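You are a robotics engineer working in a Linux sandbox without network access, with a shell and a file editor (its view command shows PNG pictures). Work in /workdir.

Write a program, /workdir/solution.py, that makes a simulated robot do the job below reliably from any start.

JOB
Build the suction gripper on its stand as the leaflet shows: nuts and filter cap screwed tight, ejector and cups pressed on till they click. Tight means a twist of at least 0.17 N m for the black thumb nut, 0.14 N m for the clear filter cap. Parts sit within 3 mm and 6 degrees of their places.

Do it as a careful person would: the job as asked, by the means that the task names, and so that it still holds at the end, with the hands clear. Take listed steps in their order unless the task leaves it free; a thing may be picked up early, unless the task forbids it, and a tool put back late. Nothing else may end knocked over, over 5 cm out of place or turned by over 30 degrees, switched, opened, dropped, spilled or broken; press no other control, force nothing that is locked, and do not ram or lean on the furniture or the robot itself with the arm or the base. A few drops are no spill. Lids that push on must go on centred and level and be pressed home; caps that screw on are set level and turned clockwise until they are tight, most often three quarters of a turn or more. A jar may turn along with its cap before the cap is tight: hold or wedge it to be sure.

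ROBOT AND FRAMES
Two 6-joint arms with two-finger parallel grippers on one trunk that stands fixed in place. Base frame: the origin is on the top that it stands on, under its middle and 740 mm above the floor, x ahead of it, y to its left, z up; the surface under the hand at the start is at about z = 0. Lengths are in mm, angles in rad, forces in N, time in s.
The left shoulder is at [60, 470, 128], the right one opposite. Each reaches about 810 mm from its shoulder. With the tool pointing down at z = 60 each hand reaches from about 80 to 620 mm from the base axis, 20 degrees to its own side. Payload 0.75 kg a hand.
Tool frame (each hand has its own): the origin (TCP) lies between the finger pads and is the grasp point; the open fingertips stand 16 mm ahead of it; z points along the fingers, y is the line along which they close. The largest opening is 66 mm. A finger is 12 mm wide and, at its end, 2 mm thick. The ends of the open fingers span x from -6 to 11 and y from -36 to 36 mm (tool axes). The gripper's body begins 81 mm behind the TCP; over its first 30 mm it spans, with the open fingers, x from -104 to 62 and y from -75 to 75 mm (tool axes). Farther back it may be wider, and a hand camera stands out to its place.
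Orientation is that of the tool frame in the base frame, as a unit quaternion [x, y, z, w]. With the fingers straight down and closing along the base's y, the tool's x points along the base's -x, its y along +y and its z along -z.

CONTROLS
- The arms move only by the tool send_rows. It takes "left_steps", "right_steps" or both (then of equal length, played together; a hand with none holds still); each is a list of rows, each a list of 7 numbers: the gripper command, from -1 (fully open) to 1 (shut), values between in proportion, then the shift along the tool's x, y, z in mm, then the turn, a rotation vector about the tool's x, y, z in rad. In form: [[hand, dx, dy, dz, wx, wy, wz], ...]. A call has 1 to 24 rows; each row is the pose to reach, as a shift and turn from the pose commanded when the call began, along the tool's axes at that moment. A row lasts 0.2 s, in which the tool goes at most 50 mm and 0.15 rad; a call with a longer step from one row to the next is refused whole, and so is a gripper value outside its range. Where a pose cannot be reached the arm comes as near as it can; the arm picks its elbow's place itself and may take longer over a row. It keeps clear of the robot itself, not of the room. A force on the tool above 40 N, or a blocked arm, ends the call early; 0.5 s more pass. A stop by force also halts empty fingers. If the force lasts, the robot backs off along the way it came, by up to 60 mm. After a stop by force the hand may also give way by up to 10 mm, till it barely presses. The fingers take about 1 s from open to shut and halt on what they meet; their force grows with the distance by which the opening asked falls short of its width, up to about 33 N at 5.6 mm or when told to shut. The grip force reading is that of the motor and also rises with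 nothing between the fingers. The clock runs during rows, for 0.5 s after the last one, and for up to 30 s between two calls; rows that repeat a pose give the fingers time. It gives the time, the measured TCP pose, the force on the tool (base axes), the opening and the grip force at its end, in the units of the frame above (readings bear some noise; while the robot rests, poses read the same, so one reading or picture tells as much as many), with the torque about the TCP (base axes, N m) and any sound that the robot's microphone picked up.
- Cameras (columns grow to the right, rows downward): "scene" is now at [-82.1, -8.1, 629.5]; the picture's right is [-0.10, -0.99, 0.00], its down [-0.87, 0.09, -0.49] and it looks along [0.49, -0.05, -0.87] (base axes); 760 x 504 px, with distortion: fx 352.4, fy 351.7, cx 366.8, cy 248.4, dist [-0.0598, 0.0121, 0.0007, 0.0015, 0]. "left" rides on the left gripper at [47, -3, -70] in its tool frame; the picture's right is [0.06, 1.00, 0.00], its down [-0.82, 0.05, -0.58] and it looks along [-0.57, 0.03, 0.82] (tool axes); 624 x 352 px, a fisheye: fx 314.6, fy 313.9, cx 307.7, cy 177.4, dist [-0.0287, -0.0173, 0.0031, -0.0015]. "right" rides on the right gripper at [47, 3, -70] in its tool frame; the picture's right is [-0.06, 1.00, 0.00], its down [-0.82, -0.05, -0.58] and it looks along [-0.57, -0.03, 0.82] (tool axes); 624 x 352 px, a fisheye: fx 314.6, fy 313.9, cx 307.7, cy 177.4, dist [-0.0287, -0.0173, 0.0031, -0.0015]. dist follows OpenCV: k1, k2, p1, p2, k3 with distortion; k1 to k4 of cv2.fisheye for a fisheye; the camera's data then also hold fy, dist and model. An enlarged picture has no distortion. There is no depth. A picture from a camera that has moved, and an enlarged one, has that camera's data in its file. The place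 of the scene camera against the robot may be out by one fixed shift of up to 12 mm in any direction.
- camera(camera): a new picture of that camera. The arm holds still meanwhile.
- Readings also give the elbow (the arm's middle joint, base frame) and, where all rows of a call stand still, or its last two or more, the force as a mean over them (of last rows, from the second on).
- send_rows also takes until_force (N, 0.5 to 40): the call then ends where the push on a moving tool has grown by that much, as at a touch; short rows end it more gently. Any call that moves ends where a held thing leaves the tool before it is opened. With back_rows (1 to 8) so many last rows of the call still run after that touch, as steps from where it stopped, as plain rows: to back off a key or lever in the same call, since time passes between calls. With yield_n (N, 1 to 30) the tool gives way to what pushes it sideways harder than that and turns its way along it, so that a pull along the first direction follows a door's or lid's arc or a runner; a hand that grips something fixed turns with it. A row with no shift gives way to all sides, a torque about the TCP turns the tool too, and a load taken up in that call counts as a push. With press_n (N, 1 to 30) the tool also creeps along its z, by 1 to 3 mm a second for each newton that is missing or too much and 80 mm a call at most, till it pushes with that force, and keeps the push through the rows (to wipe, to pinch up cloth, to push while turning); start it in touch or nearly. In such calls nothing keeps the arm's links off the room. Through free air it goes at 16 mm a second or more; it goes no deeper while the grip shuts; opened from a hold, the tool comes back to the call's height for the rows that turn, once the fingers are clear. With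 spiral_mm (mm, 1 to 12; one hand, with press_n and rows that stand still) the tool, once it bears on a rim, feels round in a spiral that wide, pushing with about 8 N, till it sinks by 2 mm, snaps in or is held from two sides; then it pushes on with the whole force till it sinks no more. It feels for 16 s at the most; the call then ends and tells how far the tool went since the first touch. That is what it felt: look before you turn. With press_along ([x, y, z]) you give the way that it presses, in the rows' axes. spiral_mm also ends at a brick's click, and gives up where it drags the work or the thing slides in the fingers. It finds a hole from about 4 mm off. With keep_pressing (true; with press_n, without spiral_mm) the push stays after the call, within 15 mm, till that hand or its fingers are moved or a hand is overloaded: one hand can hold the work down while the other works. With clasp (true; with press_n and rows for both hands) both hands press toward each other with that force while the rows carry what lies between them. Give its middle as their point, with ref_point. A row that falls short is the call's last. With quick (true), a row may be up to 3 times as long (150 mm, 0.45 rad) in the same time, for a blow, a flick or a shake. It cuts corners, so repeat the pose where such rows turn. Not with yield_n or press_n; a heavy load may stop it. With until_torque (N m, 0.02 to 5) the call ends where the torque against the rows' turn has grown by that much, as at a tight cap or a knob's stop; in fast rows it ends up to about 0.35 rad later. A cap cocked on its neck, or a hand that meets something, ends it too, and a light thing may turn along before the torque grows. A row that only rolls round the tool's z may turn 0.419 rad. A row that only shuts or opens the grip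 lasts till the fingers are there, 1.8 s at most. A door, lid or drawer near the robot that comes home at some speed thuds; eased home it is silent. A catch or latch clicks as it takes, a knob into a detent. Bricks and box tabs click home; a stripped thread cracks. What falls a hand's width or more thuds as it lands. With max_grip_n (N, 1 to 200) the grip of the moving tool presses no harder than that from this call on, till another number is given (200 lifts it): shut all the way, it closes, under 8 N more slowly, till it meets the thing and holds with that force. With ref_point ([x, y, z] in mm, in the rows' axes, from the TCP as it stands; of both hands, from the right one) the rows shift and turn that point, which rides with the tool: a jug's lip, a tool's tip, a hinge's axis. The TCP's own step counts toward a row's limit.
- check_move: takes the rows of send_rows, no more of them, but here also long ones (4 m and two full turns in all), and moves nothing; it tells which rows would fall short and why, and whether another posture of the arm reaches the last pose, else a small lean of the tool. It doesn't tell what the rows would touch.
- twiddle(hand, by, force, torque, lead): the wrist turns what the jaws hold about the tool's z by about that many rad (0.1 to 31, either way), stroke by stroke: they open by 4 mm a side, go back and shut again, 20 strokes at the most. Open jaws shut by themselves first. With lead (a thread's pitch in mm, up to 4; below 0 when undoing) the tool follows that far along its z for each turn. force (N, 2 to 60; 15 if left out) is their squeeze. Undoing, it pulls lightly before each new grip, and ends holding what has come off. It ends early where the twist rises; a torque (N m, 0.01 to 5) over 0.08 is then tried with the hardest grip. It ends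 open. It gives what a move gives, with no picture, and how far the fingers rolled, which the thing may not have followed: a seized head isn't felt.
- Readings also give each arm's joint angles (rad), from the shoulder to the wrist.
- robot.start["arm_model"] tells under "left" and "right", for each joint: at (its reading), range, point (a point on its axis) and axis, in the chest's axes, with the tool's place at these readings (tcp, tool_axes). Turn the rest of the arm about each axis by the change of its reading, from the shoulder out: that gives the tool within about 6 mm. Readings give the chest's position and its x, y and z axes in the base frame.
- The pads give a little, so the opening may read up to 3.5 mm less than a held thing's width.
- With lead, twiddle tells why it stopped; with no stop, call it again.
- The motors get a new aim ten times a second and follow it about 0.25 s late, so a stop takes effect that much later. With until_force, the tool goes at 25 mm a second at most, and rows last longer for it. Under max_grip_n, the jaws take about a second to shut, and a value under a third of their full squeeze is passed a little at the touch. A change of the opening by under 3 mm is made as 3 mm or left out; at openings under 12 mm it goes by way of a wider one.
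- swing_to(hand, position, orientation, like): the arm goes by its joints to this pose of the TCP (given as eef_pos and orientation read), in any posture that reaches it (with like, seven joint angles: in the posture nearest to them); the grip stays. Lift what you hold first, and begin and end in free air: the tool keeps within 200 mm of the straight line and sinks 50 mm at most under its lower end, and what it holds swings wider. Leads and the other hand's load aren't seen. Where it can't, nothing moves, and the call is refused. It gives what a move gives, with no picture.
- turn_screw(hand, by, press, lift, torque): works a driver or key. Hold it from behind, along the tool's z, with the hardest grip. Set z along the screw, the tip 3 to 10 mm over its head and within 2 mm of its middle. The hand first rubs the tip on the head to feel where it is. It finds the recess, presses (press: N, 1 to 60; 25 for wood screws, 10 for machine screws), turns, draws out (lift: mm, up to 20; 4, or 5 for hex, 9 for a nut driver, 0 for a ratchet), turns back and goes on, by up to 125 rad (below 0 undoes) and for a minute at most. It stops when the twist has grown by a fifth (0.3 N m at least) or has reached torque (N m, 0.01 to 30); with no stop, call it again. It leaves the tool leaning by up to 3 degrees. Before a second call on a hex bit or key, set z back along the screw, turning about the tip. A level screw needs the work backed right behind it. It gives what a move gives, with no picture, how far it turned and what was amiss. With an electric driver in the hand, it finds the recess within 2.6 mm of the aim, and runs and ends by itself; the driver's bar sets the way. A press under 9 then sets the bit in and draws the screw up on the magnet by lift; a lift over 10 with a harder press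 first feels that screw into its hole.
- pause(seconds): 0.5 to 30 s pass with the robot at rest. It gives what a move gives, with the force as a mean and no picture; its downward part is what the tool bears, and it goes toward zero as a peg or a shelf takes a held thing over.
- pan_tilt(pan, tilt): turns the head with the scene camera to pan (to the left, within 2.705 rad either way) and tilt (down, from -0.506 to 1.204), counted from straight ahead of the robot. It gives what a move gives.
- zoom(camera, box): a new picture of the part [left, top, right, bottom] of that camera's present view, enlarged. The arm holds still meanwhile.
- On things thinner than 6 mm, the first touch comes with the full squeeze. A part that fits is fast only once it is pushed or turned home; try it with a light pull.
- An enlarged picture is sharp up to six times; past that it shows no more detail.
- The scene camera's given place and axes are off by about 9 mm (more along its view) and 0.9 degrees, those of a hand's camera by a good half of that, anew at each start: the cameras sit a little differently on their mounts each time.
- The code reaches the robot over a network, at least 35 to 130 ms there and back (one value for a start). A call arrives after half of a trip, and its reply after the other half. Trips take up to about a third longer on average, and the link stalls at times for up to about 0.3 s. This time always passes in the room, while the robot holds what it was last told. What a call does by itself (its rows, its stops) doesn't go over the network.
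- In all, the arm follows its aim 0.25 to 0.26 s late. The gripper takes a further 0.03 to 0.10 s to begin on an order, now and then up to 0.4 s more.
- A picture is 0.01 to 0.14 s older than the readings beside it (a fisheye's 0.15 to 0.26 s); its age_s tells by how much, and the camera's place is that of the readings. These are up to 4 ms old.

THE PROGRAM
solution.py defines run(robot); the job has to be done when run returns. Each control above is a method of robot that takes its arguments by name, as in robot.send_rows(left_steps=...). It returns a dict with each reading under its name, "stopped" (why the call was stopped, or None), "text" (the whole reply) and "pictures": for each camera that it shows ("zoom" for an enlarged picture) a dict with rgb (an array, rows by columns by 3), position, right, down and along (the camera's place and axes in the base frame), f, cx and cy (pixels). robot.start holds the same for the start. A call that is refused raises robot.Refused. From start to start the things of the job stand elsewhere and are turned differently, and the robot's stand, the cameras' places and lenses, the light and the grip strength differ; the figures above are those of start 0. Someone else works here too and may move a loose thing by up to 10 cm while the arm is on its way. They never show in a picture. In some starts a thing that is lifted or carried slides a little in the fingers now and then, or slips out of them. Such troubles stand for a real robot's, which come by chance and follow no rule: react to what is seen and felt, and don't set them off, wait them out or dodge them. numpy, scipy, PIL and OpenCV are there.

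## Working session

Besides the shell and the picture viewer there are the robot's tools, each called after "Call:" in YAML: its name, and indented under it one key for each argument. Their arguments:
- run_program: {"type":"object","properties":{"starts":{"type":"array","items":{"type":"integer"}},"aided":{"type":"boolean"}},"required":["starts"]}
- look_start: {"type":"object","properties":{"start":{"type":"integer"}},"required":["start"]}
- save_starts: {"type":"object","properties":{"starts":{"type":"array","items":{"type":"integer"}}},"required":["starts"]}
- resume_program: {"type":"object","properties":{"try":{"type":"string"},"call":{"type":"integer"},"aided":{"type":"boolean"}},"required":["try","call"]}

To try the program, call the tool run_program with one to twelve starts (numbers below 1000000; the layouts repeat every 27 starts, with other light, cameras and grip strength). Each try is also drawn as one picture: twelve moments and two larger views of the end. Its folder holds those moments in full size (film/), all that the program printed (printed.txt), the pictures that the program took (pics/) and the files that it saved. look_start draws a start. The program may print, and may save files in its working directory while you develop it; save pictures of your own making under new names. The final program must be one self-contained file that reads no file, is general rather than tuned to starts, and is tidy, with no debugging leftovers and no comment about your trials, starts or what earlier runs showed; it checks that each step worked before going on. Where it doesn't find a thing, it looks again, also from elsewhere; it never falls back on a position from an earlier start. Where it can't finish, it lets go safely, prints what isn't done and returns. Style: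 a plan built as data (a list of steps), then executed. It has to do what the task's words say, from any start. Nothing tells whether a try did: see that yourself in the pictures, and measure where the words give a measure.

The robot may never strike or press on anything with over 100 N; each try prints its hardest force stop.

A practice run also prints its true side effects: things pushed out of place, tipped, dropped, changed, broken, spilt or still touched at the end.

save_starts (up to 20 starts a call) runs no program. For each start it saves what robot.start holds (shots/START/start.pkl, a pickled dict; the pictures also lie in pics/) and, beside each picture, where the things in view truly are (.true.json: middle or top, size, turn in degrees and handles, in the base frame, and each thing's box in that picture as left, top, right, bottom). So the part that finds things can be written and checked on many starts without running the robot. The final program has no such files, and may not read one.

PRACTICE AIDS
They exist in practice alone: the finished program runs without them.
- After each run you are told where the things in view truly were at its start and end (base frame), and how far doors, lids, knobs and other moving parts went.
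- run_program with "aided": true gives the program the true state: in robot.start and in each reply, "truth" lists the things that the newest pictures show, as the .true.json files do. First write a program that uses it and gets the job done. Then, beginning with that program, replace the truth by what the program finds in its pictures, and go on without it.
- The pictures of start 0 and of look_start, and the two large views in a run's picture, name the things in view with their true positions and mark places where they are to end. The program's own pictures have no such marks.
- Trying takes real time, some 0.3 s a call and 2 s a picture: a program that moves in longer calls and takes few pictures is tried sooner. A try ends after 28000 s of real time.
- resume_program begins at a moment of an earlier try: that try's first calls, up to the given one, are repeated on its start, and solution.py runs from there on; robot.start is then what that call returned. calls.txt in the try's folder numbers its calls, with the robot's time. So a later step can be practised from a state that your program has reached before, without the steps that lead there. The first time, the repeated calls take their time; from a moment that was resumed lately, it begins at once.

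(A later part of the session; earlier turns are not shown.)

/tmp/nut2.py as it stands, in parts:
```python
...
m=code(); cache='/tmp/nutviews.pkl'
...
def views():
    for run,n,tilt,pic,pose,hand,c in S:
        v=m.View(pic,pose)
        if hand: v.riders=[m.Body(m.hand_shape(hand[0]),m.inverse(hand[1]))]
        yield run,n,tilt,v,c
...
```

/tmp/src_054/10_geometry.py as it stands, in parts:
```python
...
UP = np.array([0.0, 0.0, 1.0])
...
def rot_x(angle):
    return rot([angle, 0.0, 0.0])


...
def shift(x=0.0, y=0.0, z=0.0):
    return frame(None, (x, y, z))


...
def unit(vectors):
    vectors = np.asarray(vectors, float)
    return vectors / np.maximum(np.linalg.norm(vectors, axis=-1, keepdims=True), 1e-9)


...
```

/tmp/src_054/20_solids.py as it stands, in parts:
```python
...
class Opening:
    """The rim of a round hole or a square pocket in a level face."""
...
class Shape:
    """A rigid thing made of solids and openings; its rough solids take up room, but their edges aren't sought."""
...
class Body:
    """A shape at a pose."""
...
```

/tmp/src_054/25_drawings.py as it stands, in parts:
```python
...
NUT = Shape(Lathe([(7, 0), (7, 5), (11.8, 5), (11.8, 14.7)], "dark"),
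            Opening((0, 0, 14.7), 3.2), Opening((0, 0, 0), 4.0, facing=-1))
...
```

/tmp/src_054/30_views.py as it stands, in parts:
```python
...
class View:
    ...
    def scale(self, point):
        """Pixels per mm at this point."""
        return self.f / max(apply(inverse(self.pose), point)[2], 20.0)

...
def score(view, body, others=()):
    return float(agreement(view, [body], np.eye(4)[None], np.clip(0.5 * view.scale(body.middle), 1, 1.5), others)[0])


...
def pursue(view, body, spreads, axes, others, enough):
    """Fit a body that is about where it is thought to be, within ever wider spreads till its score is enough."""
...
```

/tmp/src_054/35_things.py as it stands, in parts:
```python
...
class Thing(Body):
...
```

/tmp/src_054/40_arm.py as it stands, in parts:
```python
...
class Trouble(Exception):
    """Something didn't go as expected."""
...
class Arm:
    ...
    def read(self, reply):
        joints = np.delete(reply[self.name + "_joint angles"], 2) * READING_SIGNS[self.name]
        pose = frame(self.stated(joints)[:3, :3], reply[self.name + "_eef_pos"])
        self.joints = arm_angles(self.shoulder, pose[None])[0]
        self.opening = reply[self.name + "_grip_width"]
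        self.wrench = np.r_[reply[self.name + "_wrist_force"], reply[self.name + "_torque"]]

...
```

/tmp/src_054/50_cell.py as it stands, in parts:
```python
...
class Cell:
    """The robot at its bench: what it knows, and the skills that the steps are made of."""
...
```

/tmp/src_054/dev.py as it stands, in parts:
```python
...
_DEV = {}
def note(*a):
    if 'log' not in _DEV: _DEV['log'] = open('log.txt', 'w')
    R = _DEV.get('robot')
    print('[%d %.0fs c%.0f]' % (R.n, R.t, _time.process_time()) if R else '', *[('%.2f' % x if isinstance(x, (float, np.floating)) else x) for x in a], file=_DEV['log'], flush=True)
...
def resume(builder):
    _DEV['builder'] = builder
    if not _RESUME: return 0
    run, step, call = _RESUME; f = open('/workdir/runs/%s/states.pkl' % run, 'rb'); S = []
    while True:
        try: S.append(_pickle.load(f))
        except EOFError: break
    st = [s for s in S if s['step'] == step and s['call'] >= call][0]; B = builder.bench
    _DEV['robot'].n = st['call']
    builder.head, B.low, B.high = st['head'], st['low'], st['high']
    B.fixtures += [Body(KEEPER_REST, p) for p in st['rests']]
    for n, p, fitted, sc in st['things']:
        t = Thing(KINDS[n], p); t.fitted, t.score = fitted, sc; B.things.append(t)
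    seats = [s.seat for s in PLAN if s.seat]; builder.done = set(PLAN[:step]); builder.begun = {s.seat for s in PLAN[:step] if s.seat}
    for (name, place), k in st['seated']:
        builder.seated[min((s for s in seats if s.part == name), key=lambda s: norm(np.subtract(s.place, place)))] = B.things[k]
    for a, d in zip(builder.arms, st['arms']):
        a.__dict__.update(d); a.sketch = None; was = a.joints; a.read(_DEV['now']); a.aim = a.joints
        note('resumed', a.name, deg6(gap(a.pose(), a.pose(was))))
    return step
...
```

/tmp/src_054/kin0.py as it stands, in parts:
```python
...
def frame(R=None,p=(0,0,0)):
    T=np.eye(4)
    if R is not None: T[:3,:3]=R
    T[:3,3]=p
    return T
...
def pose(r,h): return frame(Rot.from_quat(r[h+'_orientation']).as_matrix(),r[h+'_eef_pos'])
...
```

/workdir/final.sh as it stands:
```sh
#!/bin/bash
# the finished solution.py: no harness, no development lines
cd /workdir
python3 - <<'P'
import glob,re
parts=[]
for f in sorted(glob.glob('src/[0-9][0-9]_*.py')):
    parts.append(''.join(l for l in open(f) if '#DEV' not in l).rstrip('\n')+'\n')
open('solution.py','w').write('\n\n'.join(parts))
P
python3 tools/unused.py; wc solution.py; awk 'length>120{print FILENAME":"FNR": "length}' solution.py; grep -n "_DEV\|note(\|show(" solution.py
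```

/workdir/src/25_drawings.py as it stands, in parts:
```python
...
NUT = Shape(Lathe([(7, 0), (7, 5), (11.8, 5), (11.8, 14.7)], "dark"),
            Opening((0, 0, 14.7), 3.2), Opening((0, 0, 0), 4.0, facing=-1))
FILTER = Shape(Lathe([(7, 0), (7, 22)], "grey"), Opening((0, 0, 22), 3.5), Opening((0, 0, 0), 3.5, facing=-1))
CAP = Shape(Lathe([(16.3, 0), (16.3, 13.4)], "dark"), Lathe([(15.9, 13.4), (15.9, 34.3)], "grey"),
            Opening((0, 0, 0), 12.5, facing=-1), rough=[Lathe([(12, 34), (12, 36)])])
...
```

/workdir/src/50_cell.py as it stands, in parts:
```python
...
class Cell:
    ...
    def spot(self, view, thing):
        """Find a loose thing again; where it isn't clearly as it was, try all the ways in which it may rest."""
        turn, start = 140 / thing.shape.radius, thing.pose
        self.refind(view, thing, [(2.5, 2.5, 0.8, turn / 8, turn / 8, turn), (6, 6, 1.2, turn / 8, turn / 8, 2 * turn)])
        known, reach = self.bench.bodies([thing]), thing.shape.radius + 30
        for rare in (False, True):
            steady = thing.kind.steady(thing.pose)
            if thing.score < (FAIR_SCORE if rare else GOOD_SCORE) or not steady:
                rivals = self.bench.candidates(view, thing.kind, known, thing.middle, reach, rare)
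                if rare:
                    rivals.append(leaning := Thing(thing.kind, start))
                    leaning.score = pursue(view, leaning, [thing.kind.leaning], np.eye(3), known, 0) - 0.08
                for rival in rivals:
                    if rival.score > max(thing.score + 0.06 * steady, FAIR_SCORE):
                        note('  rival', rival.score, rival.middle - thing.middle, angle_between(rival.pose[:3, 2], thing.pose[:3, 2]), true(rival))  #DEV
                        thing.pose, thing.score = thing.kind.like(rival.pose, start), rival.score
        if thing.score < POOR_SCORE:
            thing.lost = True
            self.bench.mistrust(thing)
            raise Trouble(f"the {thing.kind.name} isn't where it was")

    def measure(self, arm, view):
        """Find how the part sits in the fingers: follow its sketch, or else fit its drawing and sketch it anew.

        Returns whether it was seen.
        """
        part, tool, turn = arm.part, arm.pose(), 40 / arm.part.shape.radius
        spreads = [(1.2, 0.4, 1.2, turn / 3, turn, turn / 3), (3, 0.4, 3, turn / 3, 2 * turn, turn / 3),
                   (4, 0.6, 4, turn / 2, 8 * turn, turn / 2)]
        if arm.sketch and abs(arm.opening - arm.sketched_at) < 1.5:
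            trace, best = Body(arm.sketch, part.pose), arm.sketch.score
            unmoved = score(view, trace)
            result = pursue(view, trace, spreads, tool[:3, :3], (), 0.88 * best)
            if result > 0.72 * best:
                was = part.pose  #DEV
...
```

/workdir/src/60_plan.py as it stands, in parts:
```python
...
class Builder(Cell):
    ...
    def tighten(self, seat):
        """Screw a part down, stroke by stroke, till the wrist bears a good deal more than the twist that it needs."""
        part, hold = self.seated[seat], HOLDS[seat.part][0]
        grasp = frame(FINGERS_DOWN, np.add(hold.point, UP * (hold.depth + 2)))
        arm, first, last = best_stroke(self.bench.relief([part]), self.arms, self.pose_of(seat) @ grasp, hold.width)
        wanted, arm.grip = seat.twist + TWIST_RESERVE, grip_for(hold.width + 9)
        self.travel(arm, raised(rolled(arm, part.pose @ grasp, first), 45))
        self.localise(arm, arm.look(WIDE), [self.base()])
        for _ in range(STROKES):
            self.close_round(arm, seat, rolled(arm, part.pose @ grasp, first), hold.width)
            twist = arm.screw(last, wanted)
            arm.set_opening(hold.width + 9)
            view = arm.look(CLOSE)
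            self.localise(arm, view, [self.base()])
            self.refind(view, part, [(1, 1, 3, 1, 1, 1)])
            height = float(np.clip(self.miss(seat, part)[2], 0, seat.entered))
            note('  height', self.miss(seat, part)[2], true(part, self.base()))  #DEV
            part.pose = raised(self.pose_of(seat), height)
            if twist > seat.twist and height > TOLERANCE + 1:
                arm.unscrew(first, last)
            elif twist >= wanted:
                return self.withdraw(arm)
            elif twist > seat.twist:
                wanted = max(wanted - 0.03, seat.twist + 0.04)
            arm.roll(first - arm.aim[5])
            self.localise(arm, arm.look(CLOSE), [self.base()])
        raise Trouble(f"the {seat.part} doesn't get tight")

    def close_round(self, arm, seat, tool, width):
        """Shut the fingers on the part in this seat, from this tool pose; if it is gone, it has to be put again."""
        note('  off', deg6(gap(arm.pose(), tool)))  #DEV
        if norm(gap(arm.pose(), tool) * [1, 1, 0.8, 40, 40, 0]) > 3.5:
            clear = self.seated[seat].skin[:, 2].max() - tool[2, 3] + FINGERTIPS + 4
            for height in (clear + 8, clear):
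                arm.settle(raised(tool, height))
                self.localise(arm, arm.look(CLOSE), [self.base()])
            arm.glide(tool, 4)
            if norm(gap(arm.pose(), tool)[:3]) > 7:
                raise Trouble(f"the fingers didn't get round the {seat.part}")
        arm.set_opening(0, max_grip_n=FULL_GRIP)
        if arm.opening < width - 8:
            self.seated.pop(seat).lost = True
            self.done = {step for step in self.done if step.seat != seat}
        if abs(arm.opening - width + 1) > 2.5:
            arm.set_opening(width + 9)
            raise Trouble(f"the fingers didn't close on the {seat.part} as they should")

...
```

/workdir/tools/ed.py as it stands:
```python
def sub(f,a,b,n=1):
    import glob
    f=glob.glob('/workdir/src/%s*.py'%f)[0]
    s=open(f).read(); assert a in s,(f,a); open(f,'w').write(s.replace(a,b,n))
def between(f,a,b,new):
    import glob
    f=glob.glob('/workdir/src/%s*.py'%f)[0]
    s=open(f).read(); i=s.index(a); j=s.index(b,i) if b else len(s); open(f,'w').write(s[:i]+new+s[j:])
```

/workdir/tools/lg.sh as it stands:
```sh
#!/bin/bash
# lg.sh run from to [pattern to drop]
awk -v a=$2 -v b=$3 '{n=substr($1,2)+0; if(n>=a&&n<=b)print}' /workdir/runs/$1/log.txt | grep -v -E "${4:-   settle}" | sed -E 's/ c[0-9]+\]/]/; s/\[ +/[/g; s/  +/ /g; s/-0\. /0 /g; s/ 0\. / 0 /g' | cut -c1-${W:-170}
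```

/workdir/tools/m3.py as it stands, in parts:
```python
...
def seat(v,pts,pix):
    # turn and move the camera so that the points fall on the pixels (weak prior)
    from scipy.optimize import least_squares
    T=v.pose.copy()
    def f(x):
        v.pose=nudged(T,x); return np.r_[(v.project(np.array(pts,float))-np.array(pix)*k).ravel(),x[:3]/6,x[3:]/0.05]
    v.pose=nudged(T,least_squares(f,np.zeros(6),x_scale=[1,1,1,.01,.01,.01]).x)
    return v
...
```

```bash
cd /workdir; sed -n '/^class Shape/,$p' src/20_solids.py; cat > /tmp/x2.py <<'EOF'
class Only:
    def __init__(s,*sol): s.sol=sol; s.middle=K.shape.middle; s.radius=K.shape.radius
    def edges(s,eye,step):
        e=[x for so in s.sol for x in so.edges(eye,step/2)]
        return [np.concatenate(c) for c in zip(*e)]
    def hides(s,p,e): return np.zeros(len(p),bool)
bore=Only(m.Opening((0,0,14.7),3.2),m.Opening((0,0,0),4.0,facing=-1))
rows=[]
for run,n,tilt,v,c in views():
    sc=[]
    for rest in (K.rests[0],K.rests[2]):
        t=m.Thing(K,m.shift(c[0],c[1],c[2]-7.35)@rest)
        sc.append(m.pursue(v,t,[(2.5,2.5,0.8,1,1,1)],np.eye(3),[],0)); sc.append(m.score(v,m.Body(bore,t.pose)))
    rows.append((tilt,*sc,run,n,v.scale(c)))
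for r in rows:
    if r[0]>90 or r[2]-r[4]<0.08: print('%d up %.2f %.2f down %.2f %.2f %s %d scale %.1f'%r)
for d in (np.array([r[2]-r[4] for r in rows if r[0]<90]),np.array([r[2] for r in rows if r[0]<90])): print(len(d),np.percentile(d*100,[0,5,25,50,75]))
EOF
python3 /tmp/nut2.py "exec(open('/tmp/x2.py').read())" | tail -40
```

```text
class Shape:
    """A rigid thing made of solids and openings; its rough solids take up room, but their edges aren't sought."""

    def __init__(self, *pieces, rough=(), spacing=2.5):
        self.pieces = pieces
        self.solids = [piece for piece in (*pieces, *rough) if not isinstance(piece, Opening)]
        self.skin = np.vstack([solid.skin(spacing) for solid in self.solids])
        self.dots = np.vstack([solid.skin(2.5 * spacing) for solid in self.solids])
        self.low, self.high = self.skin.min(0), self.skin.max(0)
        self.middle = (self.low + self.high) / 2
        self.radius = float(np.linalg.norm(self.skin - self.middle, axis=1).max())

    def edges(self, eye, step):
        """Points, tangents, outward directions and paints of the edges that face the eye."""
        found = [edge for piece in self.pieces for edge in piece.edges(eye, step)]
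        return [np.concatenate(column) for column in zip(*found)]

    def hides(self, points, eye):
        rays = eye - points
        share = np.clip(((self.middle - points) * rays).sum(1) / (rays ** 2).sum(1), 0, 1)
        near = np.linalg.norm(points + share[:, None] * rays - self.middle, axis=1) < self.radius + 1
        hidden = np.zeros(len(points), bool)
        if near.any():
            hidden[near] = np.any([solid.hides(points[near], rays[near]) for solid in self.solids], 0)
        return hidden


class Squashed:
    """A soft shape that is pressed flatter along one direction."""

    def __init__(self, shape, across):
        self.shape, self.middle, self.radius = shape, shape.middle, shape.radius
        self.forth = shift(*shape.middle) @ frame(np.eye(3) - 0.2 * np.outer(across, across)) @ shift(*-shape.middle)
        self.back = np.linalg.inv(self.forth)

    def edges(self, eye, step):
        points, tangents, outs, paints = self.shape.edges(apply(self.back, eye), step)
        return apply(self.forth, points), tangents @ self.forth[:3, :3].T, outs, paints

    def hides(self, points, eye):
        return self.shape.hides(apply(self.back, points), apply(self.back, eye))


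class Body:
    """A shape at a pose."""

    def __init__(self, shape, pose):
        self.shape, self.pose = shape, pose

    @property
    def middle(self):
        return apply(self.pose, self.shape.middle)

    @property
    def skin(self):
        return apply(self.pose, self.shape.skin)Traceback (most recent call last):
  File "/tmp/nut2.py", line 35, in <module>
    exec(sys.argv[1])
    ~~~~^^^^^^^^^^^^^
  File "<string>", line 1, in <module>
  File "<string>", line 13, in <module>
  File "/workdir/src/30_views.py", line 250, in score
    return float(agreement(view, [body], np.eye(4)[None], np.clip(0.5 * view.scale(body.middle), 1, 1.5), others)[0])
                 ~~~~~~~~~^^^^^^^^^^^^^^^^^^^^^^^^^^^^^^^^^^^^^^^^^^^^^^^^^^^^^^^^^^^^^^^^^^^^^^^^^^^^^^^^^^^^^^^
  File "/workdir/src/30_views.py", line 229, in agreement
    marks = [view.edges(body, (*bodies, *others)) for body in bodies]
             ~~~~~~~~~~^^^^^^^^^^^^^^^^^^^^^^^^^^
  File "/workdir/src/30_views.py", line 103, in edges
    points, tangents, outs, paints = body.shape.edges(local_eye, spacing)
    ^^^^^^^^^^^^^^^^^^^^^^^^^^^^^^
ValueError: not enough values to unpack (expected 4, got 0)
```

```bash
cd /workdir; sed -i 's/^for run,n,tilt,v,c in views():/for run,n,tilt,v,c in views():\n    if v.scale(c)<0.8: continue/' /tmp/x2.py; python3 /tmp/nut2.py "exec(open('/tmp/x2.py').read())" 2>&1| tail -40
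```

```text
180 up 0.73 0.13 down 0.70 0.40 054_start149 248 scale 1.7
180 up 0.72 0.17 down 0.64 0.38 054_start149 250 scale 1.7
180 up 0.66 0.00 down 0.64 0.36 054_start149 252 scale 3.9
180 up 0.78 0.07 down 0.75 0.37 054_start149 275 scale 3.2
180 up 0.61 0.01 down 0.56 0.11 054_start149 318 scale 4.7
180 up 0.65 0.04 down 0.61 0.12 054_start149 332 scale 4.6
180 up 0.75 0.29 down 0.65 0.40 042_start110 457 scale 1.6
180 up 0.74 0.21 down 0.70 0.40 042_start110 459 scale 3.3
180 up 0.56 0.06 down 0.70 0.26 042_start114 452 scale 4.3
0 up 0.67 0.36 down 0.46 0.31 050_start122 222 scale 1.7
0 up 0.82 0.28 down 0.54 0.30 050_start122 243 scale 3.0
0 up 0.82 0.36 down 0.50 0.30 050_start124 50 scale 2.9
0 up 0.75 0.33 down 0.55 0.29 050_start124 270 scale 1.7
0 up 0.83 0.33 down 0.48 0.30 050_start125 262 scale 3.5
0 up 0.84 0.32 down 0.54 0.29 050_start127 242 scale 3.0
0 up 0.64 0.43 down 0.38 0.42 050_start129 55 scale 3.9
0 up 0.78 0.40 down 0.41 0.33 050_start129 70 scale 3.0
0 up 0.72 0.36 down 0.51 0.31 050_start129 242 scale 1.7
0 up 0.57 0.31 down 0.32 0.24 050_start131 265 scale 3.7
0 up 0.77 0.36 down 0.57 0.33 053_start137 285 scale 1.6
0 up 0.72 0.40 down 0.54 0.32 053_start139 270 scale 1.8
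0 up 0.76 0.37 down 0.44 0.33 053_start140 49 scale 3.1
0 up 0.63 0.33 down 0.47 0.25 053_start141 32 scale 1.5
0 up 0.82 0.37 down 0.51 0.31 053_start141 50 scale 2.7
0 up 0.78 0.33 down 0.36 0.27 053_start141 248 scale 3.7
0 up 0.64 0.23 down 0.49 0.33 054_start148 292 scale 1.7
0 up 0.87 0.39 down 0.52 0.33 054_start151 50 scale 2.9
0 up 0.80 0.35 down 0.50 0.28 054_start152 259 scale 3.3
0 up 0.81 0.30 down 0.53 0.24 054_start154 254 scale 2.8
0 up 0.76 0.34 down 0.52 0.34 054_start154 257 scale 1.7
153 [-9.6  3.8 17.5 25.9 33.2]
153 [17.4 28.7 33.  35.9 37.6]
```

```bash
cd /workdir; cat > /tmp/e.py <<'EOF'
exec(open('/workdir/tools/ed.py').read())
sub('25','''            Opening((0, 0, 14.7), 3.2), Opening((0, 0, 0), 4.0, facing=-1))
''','''            Opening((0, 0, 14.7), 3.2), Opening((0, 0, 0), 4.0, facing=-1))
NUT_BORE = Shape(*NUT.pieces[1:], rough=NUT.solids)
''')
sub('50','''            raise Trouble(f"the {thing.kind.name} isn't where it was")

''','''            raise Trouble(f"the {thing.kind.name} isn't where it was")
        if thing.shape is NUT and abs(thing.pose[2, 2]) > 0.95:
            self.tell_side(view, thing, known)

    @staticmethod
    def tell_side(view, nut, known):
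        """See which way up a nut is: its outline is much the same and its hub is hard to see, but its bore tells."""
        sides = [Body(NUT, nut.pose), Body(NUT, nut.pose @ frame(rot_x(np.pi), NUT.high * UP))]
        worths = [pursue(view, side, [(2, 2, 2, 1, 1, 1)], np.eye(3), known, 0) - 0.04 * side.pose[2, 2]
                  + score(view, Body(NUT_BORE, side.pose), known) for side in sides]
        note('  sides', nut.pose[2, 2], np.array(worths) * 100, sides[1].middle - nut.middle); _DEV['w'] = worths  #DEV
        if worths[1] > worths[0] + 0.04:
            nut.pose = sides[1].pose

''')
sub('60','''        raise Trouble(f"the {seat.part} doesn't get tight")
''','''        self.unseat(seat)
        raise Trouble(f"the {seat.part} doesn't get tight")

    def unseat(self, seat):
        """Note that the part of this seat has to be found and put in place again."""
        self.seated.pop(seat).lost = True
        self.done = {step for step in self.done if step.seat != seat}
''')
sub('60','''            self.seated.pop(seat).lost = True
            self.done = {step for step in self.done if step.seat != seat}
        if abs(arm''','''            self.unseat(seat)
        if abs(arm''')
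sub('60','''"""Shut the fingers on the part in this seat, from this tool pose; if it is gone, it has to be put again."""''','''"""Shut the fingers on the part in this seat, from this tool pose."""''')
EOF
python3 /tmp/e.py; cat > /tmp/x3.py <<'EOF'
rows=[]; rng=np.random.default_rng(0)
for run,n,tilt,v,c in views():
    if v.scale(c)<0.8: continue
    row=[]
    for rest in (K.rests[0],K.rests[2]):
        t=m.Thing(K,m.shift(c[0],c[1],c[2]-7.35)@rest); on=c[2]>55
        m.pursue(v,t,[(2.5,2.5,4 if on else 0.8,1.2,1.2,1)],np.eye(3),[],0)
        m.Cell.tell_side(v,t,[]); w=m._DEV['w']; right=(t.pose[2,2]>0)==(tilt<90)
        row+=[w[1]-w[0],right]
    rows.append((tilt,*row,run,n,v.scale(c)))
for r in rows:
    if r[0]>90 or not (r[2] and r[4]) or r[1]>-0.05: print('%d from up %.2f %d from down %.2f %d %s %d scale %.1f'%r)
for lo,hi in ((0,2.4),(2.4,9)):
    d=np.array([(r[1],r[3]) for r in rows if r[0]<90 and lo<r[-1]<hi]); print(len(d),np.percentile(d*100,[0,5,50,95,100],axis=0).T)
EOF
python3 /tmp/nut2.py "exec(open('/tmp/x3.py').read())" 2>&1| tail -40
```

```text
180 from up 0.27 1 from down -0.26 1 054_start149 248 scale 1.7
180 from up 0.20 1 from down -0.17 1 054_start149 250 scale 1.7
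180 from up 0.39 1 from down -0.39 1 054_start149 252 scale 3.9
180 from up 0.33 1 from down -0.20 1 054_start149 275 scale 3.2
180 from up 0.09 1 from down -0.14 1 054_start149 318 scale 4.7
180 from up 0.06 1 from down -0.17 1 054_start149 332 scale 4.6
180 from up 0.08 1 from down -0.06 1 042_start110 457 scale 1.6
180 from up 0.22 1 from down -0.20 1 042_start110 459 scale 3.3
180 from up 0.43 1 from down -0.36 1 042_start114 452 scale 4.3
62 [[-43.7 -39.5 -23.6 -12.1  -8.8]
 [  5.9  14.1  24.8  39.8  43.9]]
91 [[-59.2 -52.7 -39.9 -28.6 -23.2]
 [ 13.6  27.2  39.2  55.3  59.2]]
```

```bash
cd /workdir; cat > /tmp/e.py <<'EOF'
exec(open('/workdir/tools/ed.py').read())
sub('50','''        if thing.shape is NUT and abs(thing.pose[2, 2]) > 0.95:
''','''        if thing.shape is NUT and abs(thing.pose[2, 2]) > 0.95 and unit(view.pose[:3, 3] - thing.middle)[2] > 0.5:
''')
EOF
python3 /tmp/e.py; cat exp/upto7.py; echo 'PLAN[:] = PLAN[:12]' > exp/upto11.py; grep -c . exp/upto11.py; sed -i 's/^    seats = \[s.seat for s in PLAN if s.seat\]; builder.done/    seats = [s for group in SEATS.values() for s in group]; builder.done/' src/dev.py; EXTRA=exp/upto11.py ./build.sh 054_start149 10 302
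```

```text
del PLAN[8:]
1
```

Call:
resume_program:
  try: "054_start149"
  call: 302
  aided: true

```text
start 149: the program ran to its end; ended at 1196 s after 385 calls; force stops 0; side effects: none; picture: runs/055_start149/film.png
truly, at the start (base frame, mm): blue manifold middle [233.0, 284.0, 23.0], turned -96.0 degrees; keeper plate middle [365.0, 235.0, 16.0], turned -118.0 degrees; white filter middle [402.0, -82.0, 11.0], turned -145.0 degrees; brass plunger middle [295.0, -136.0, 28.0], turned 4.0 degrees; brass plunger middle [75.0, -207.0, 28.0], turned -98.0 degrees; brass plunger middle [109.0, -316.0, 28.0], turned -90.0 degrees; brass plunger middle [258.0, -146.0, 28.0], turned 164.0 degrees; black thumb nut middle [434.0, -191.0, 8.0], turned 95.0 degrees; black thumb nut middle [177.0, 12.0, 8.0], turned -115.0 degrees; clear filter cap middle [157.0, -110.0, 18.0], turned 120.0 degrees; vacuum ejector middle [515.0, -279.0, 9.0], turned -124.0 degrees; red suction cup middle [231.0, 60.0, 14.0], turned -134.0 degrees; red suction cup middle [444.0, -437.0, 10.0], turned -35.0 degrees; red suction cup middle [324.0, -258.0, 10.0], turned -53.0 degrees; red suction cup middle [186.0, -190.0, 10.0], turned 94.0 degrees; plunger holder middle [260.0, -260.0, 9.0], turned -90.0 degrees
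truly, at the end (base frame, mm): blue manifold middle [295.0, 29.0, 51.0], turned -90.0 degrees; keeper plate middle [295.0, 72.0, 55.0], turned 89.0 degrees; white filter middle [402.0, -82.0, 11.0], turned -145.0 degrees; brass plunger middle [311.0, 46.0, 64.0], turned 34.0 degrees; brass plunger middle [280.0, 97.0, 64.0], turned -35.0 degrees; brass plunger middle [279.0, 47.0, 64.0], turned -44.0 degrees; brass plunger middle [311.0, 96.0, 64.0], turned -172.0 degrees; black thumb nut middle [295.0, 11.0, 67.0], turned 153.0 degrees; black thumb nut middle [296.0, 133.0, 66.0], turned 150.0 degrees; clear filter cap middle [157.0, -110.0, 18.0], turned 120.0 degrees; vacuum ejector middle [515.0, -279.0, 9.0], turned -124.0 degrees; red suction cup middle [30.0, 144.0, 10.0], turned -89.0 degrees; red suction cup middle [444.0, -437.0, 10.0], turned -35.0 degrees; red suction cup middle [324.0, -258.0, 10.0], turned -53.0 degrees; red suction cup middle [186.0, -190.0, 10.0], turned 94.0 degrees; keeper rest middle [364.0, 236.0, 6.0], turned -117.0 degrees
screw nut 1 tight: the nut doesn't get tight
The suction gripper is built.
```

```bash
cd /workdir; tools/lg.sh 055_start149 490 700 "settle|localise|  move|lower|survey|STOPPED|TEXT|  off|follow|line up|at grip|refind" | cut -c1-140 | head -44
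```

```text
[490 831s] STEP 8 set on nut 1
[490 831s] plan left nut 1.70 [291. 132. 64.] final w 23.40 tilts [0, 0]
[492 841s] sides 1.00 [82.5 98.9] [0.5 0.2 3.7]
[492 841s] plan left nut 10.85 [294. 133. 67.] [127. 150. 12.] w 23.40 tilts [45, 45]
[494 849s] sides -1.00 [105.1 94.3] [0 0.3 -3.1]
[496 852s] sides -1.00 [108.4 98.9] [-0.2 0 -4.8]
[498 855s] shut 22.40 [-0.2 -0.7 -0.2 -0.1 -0.1 -0.1]
[499 855s] held nut [61.7] [-0.1 -1.6 0.7 -0.9 -1.2 0 ] TRUE+0.8,-0.7,-1.5/t177~179
[501 858s] seen nut [-1.3 0.3 28.5 168.7 -61.6 -0.3] TRUE+0.1,-0.2,-1.1/t177~179
[501 858s] trial lift 12.16 lag 0.62 True
[506 870s] sketch lost 0.65 [65.4 65.4 65.4]
[506 870s] held nut [50.6] [0.3 0.1 0.1 0 2. -0.4] TRUE-1.5,+1.5,-0.4/t91~88
[514 880s] plan left nut 2.81 [118. 149. 12.] final w 23.40 tilts [43, 45]
[520 892s] shut 22.40 [0.6 0.5 0.1 0 -0.2 -0.3]
[521 892s] held nut [55.4] [-0.4 -0.2 2.2 0 -1.5 -0.3] TRUE+3.2,+3.0,-1.5/t90~90
[537 917s] seen nut [0.1 1.1 6.5 -0.4 -0.2 0 ] TRUE-0.3,-1.1,-0.8/t0~0
[540 921s] seated nut [-0.8 2.6 8.3 1.3 -0.3 0 ] TRUE+0.5,-2.4,-2.6/t0~1
[540 921s] STEP 10 screw nut 1 tight
[553 950s] stroke 2.50 22.40 []
[555 951s] height 5.96 TRUE-1.8,+0.7,-0.2/t0~1
[559 961s] stroke 2.48 22.60 []
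[561 962s] height 5.10 TRUE-1.8,+0.2,-0.4/t0~0
[565 972s] stroke 2.48 22.40 []
[567 973s] height 4.10 TRUE-1.6,+0.4,-0.4/t0~1
[571 984s] stroke 2.49 22.40 []
[573 985s] height 3.26 TRUE-1.6,+0.1,-0.5/t0~0
[577 996s] stroke 2.49 22.60 []
[579 997s] height 2.22 TRUE-1.5,+0.7,+0.5/t0~1
[583 1008s] stroke 2.49 22.40 []
[585 1009s] height 1.65 TRUE-1.6,-0.0,+0.1/t0~1
[596 1031s] stroke 2.49 22.80 []
[598 1033s] height 0.70 TRUE-1.5,-0.0,+0.0/t0~1
[606 1047s] stroke 0.85 22.20 [24. 31. 27. 37.]
[608 1048s] height 0.46 TRUE+0.5,-0.3,-0.7/t0~0
[609 1051s] STEP 11 screw nut 2 tight
[623 1084s] stroke 2.49 22.80 []
[625 1085s] height 5.16 TRUE-0.0,+0.2,+0.5/t0~0
[629 1095s] stroke 2.49 22.20 []
[631 1096s] height 4.16 TRUE+0.1,+0.4,+0.5/t0~0
[635 1106s] stroke 2.48 22.60 []
[637 1107s] height 3.59 TRUE+0.0,+0.2,+0.1/t0~0
[641 1117s] stroke 2.48 22.40 []
[643 1118s] height 3.65 TRUE-0.1,-0.6,-1.0/t0~0
[654 1140s] stroke 2.49 22.40 []
```

```bash
cd /workdir && ./final.sh && wc -l solution.py && cat final.sh
```

```text
unused arg edges eye
unused arg edges step
unused arg hides eye
unbound set()
  2180  13900 113356 solution.py
```

```bash
cd /workdir && cat final.sh; echo ----; awk 'length>120' solution.py | head; python3 -c "import ast;ast.parse(open('solution.py').read());print('ok')"; grep -n -i -E "DEV|debug|start [0-9]|trial|print\(" solution.py | head -20; cp solution.py /tmp/final_056.py; rm -rf /tmp/src_056; cp -r src /tmp/src_056
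```

```text
#!/bin/bash
# the finished solution.py: no harness, no development lines
cd /workdir
python3 - <<'P'
import glob,re
parts=[]
for f in sorted(glob.glob('src/[0-9][0-9]_*.py')):
    parts.append(''.join(l for l in open(f) if '#DEV' not in l).rstrip('\n')+'\n')
open('solution.py','w').write('\n\n'.join(parts))
P
python3 tools/unused.py; wc solution.py; awk 'length>120{print FILENAME":"FNR": "length}' solution.py; grep -n "_DEV\|note(\|show(" solution.py
----
ok
1915:TOLERANCE, PRESSING_LEAN, TWIST_RESERVE, TRIAL_LIFT = 3.0, 4.5 * DEGREE, 0.11, 10.0
2040:            arm.rise(TRIAL_LIFT, 3)
2043:            if not seen or part.pose[2, 3] < lifted - 0.4 * TRIAL_LIFT:
2168:            print("Not done:", "; ".join(step.words for step in left))
2177:            print(f"{step.words}: {trouble}")
2180:    print("The suction gripper is built.")
```

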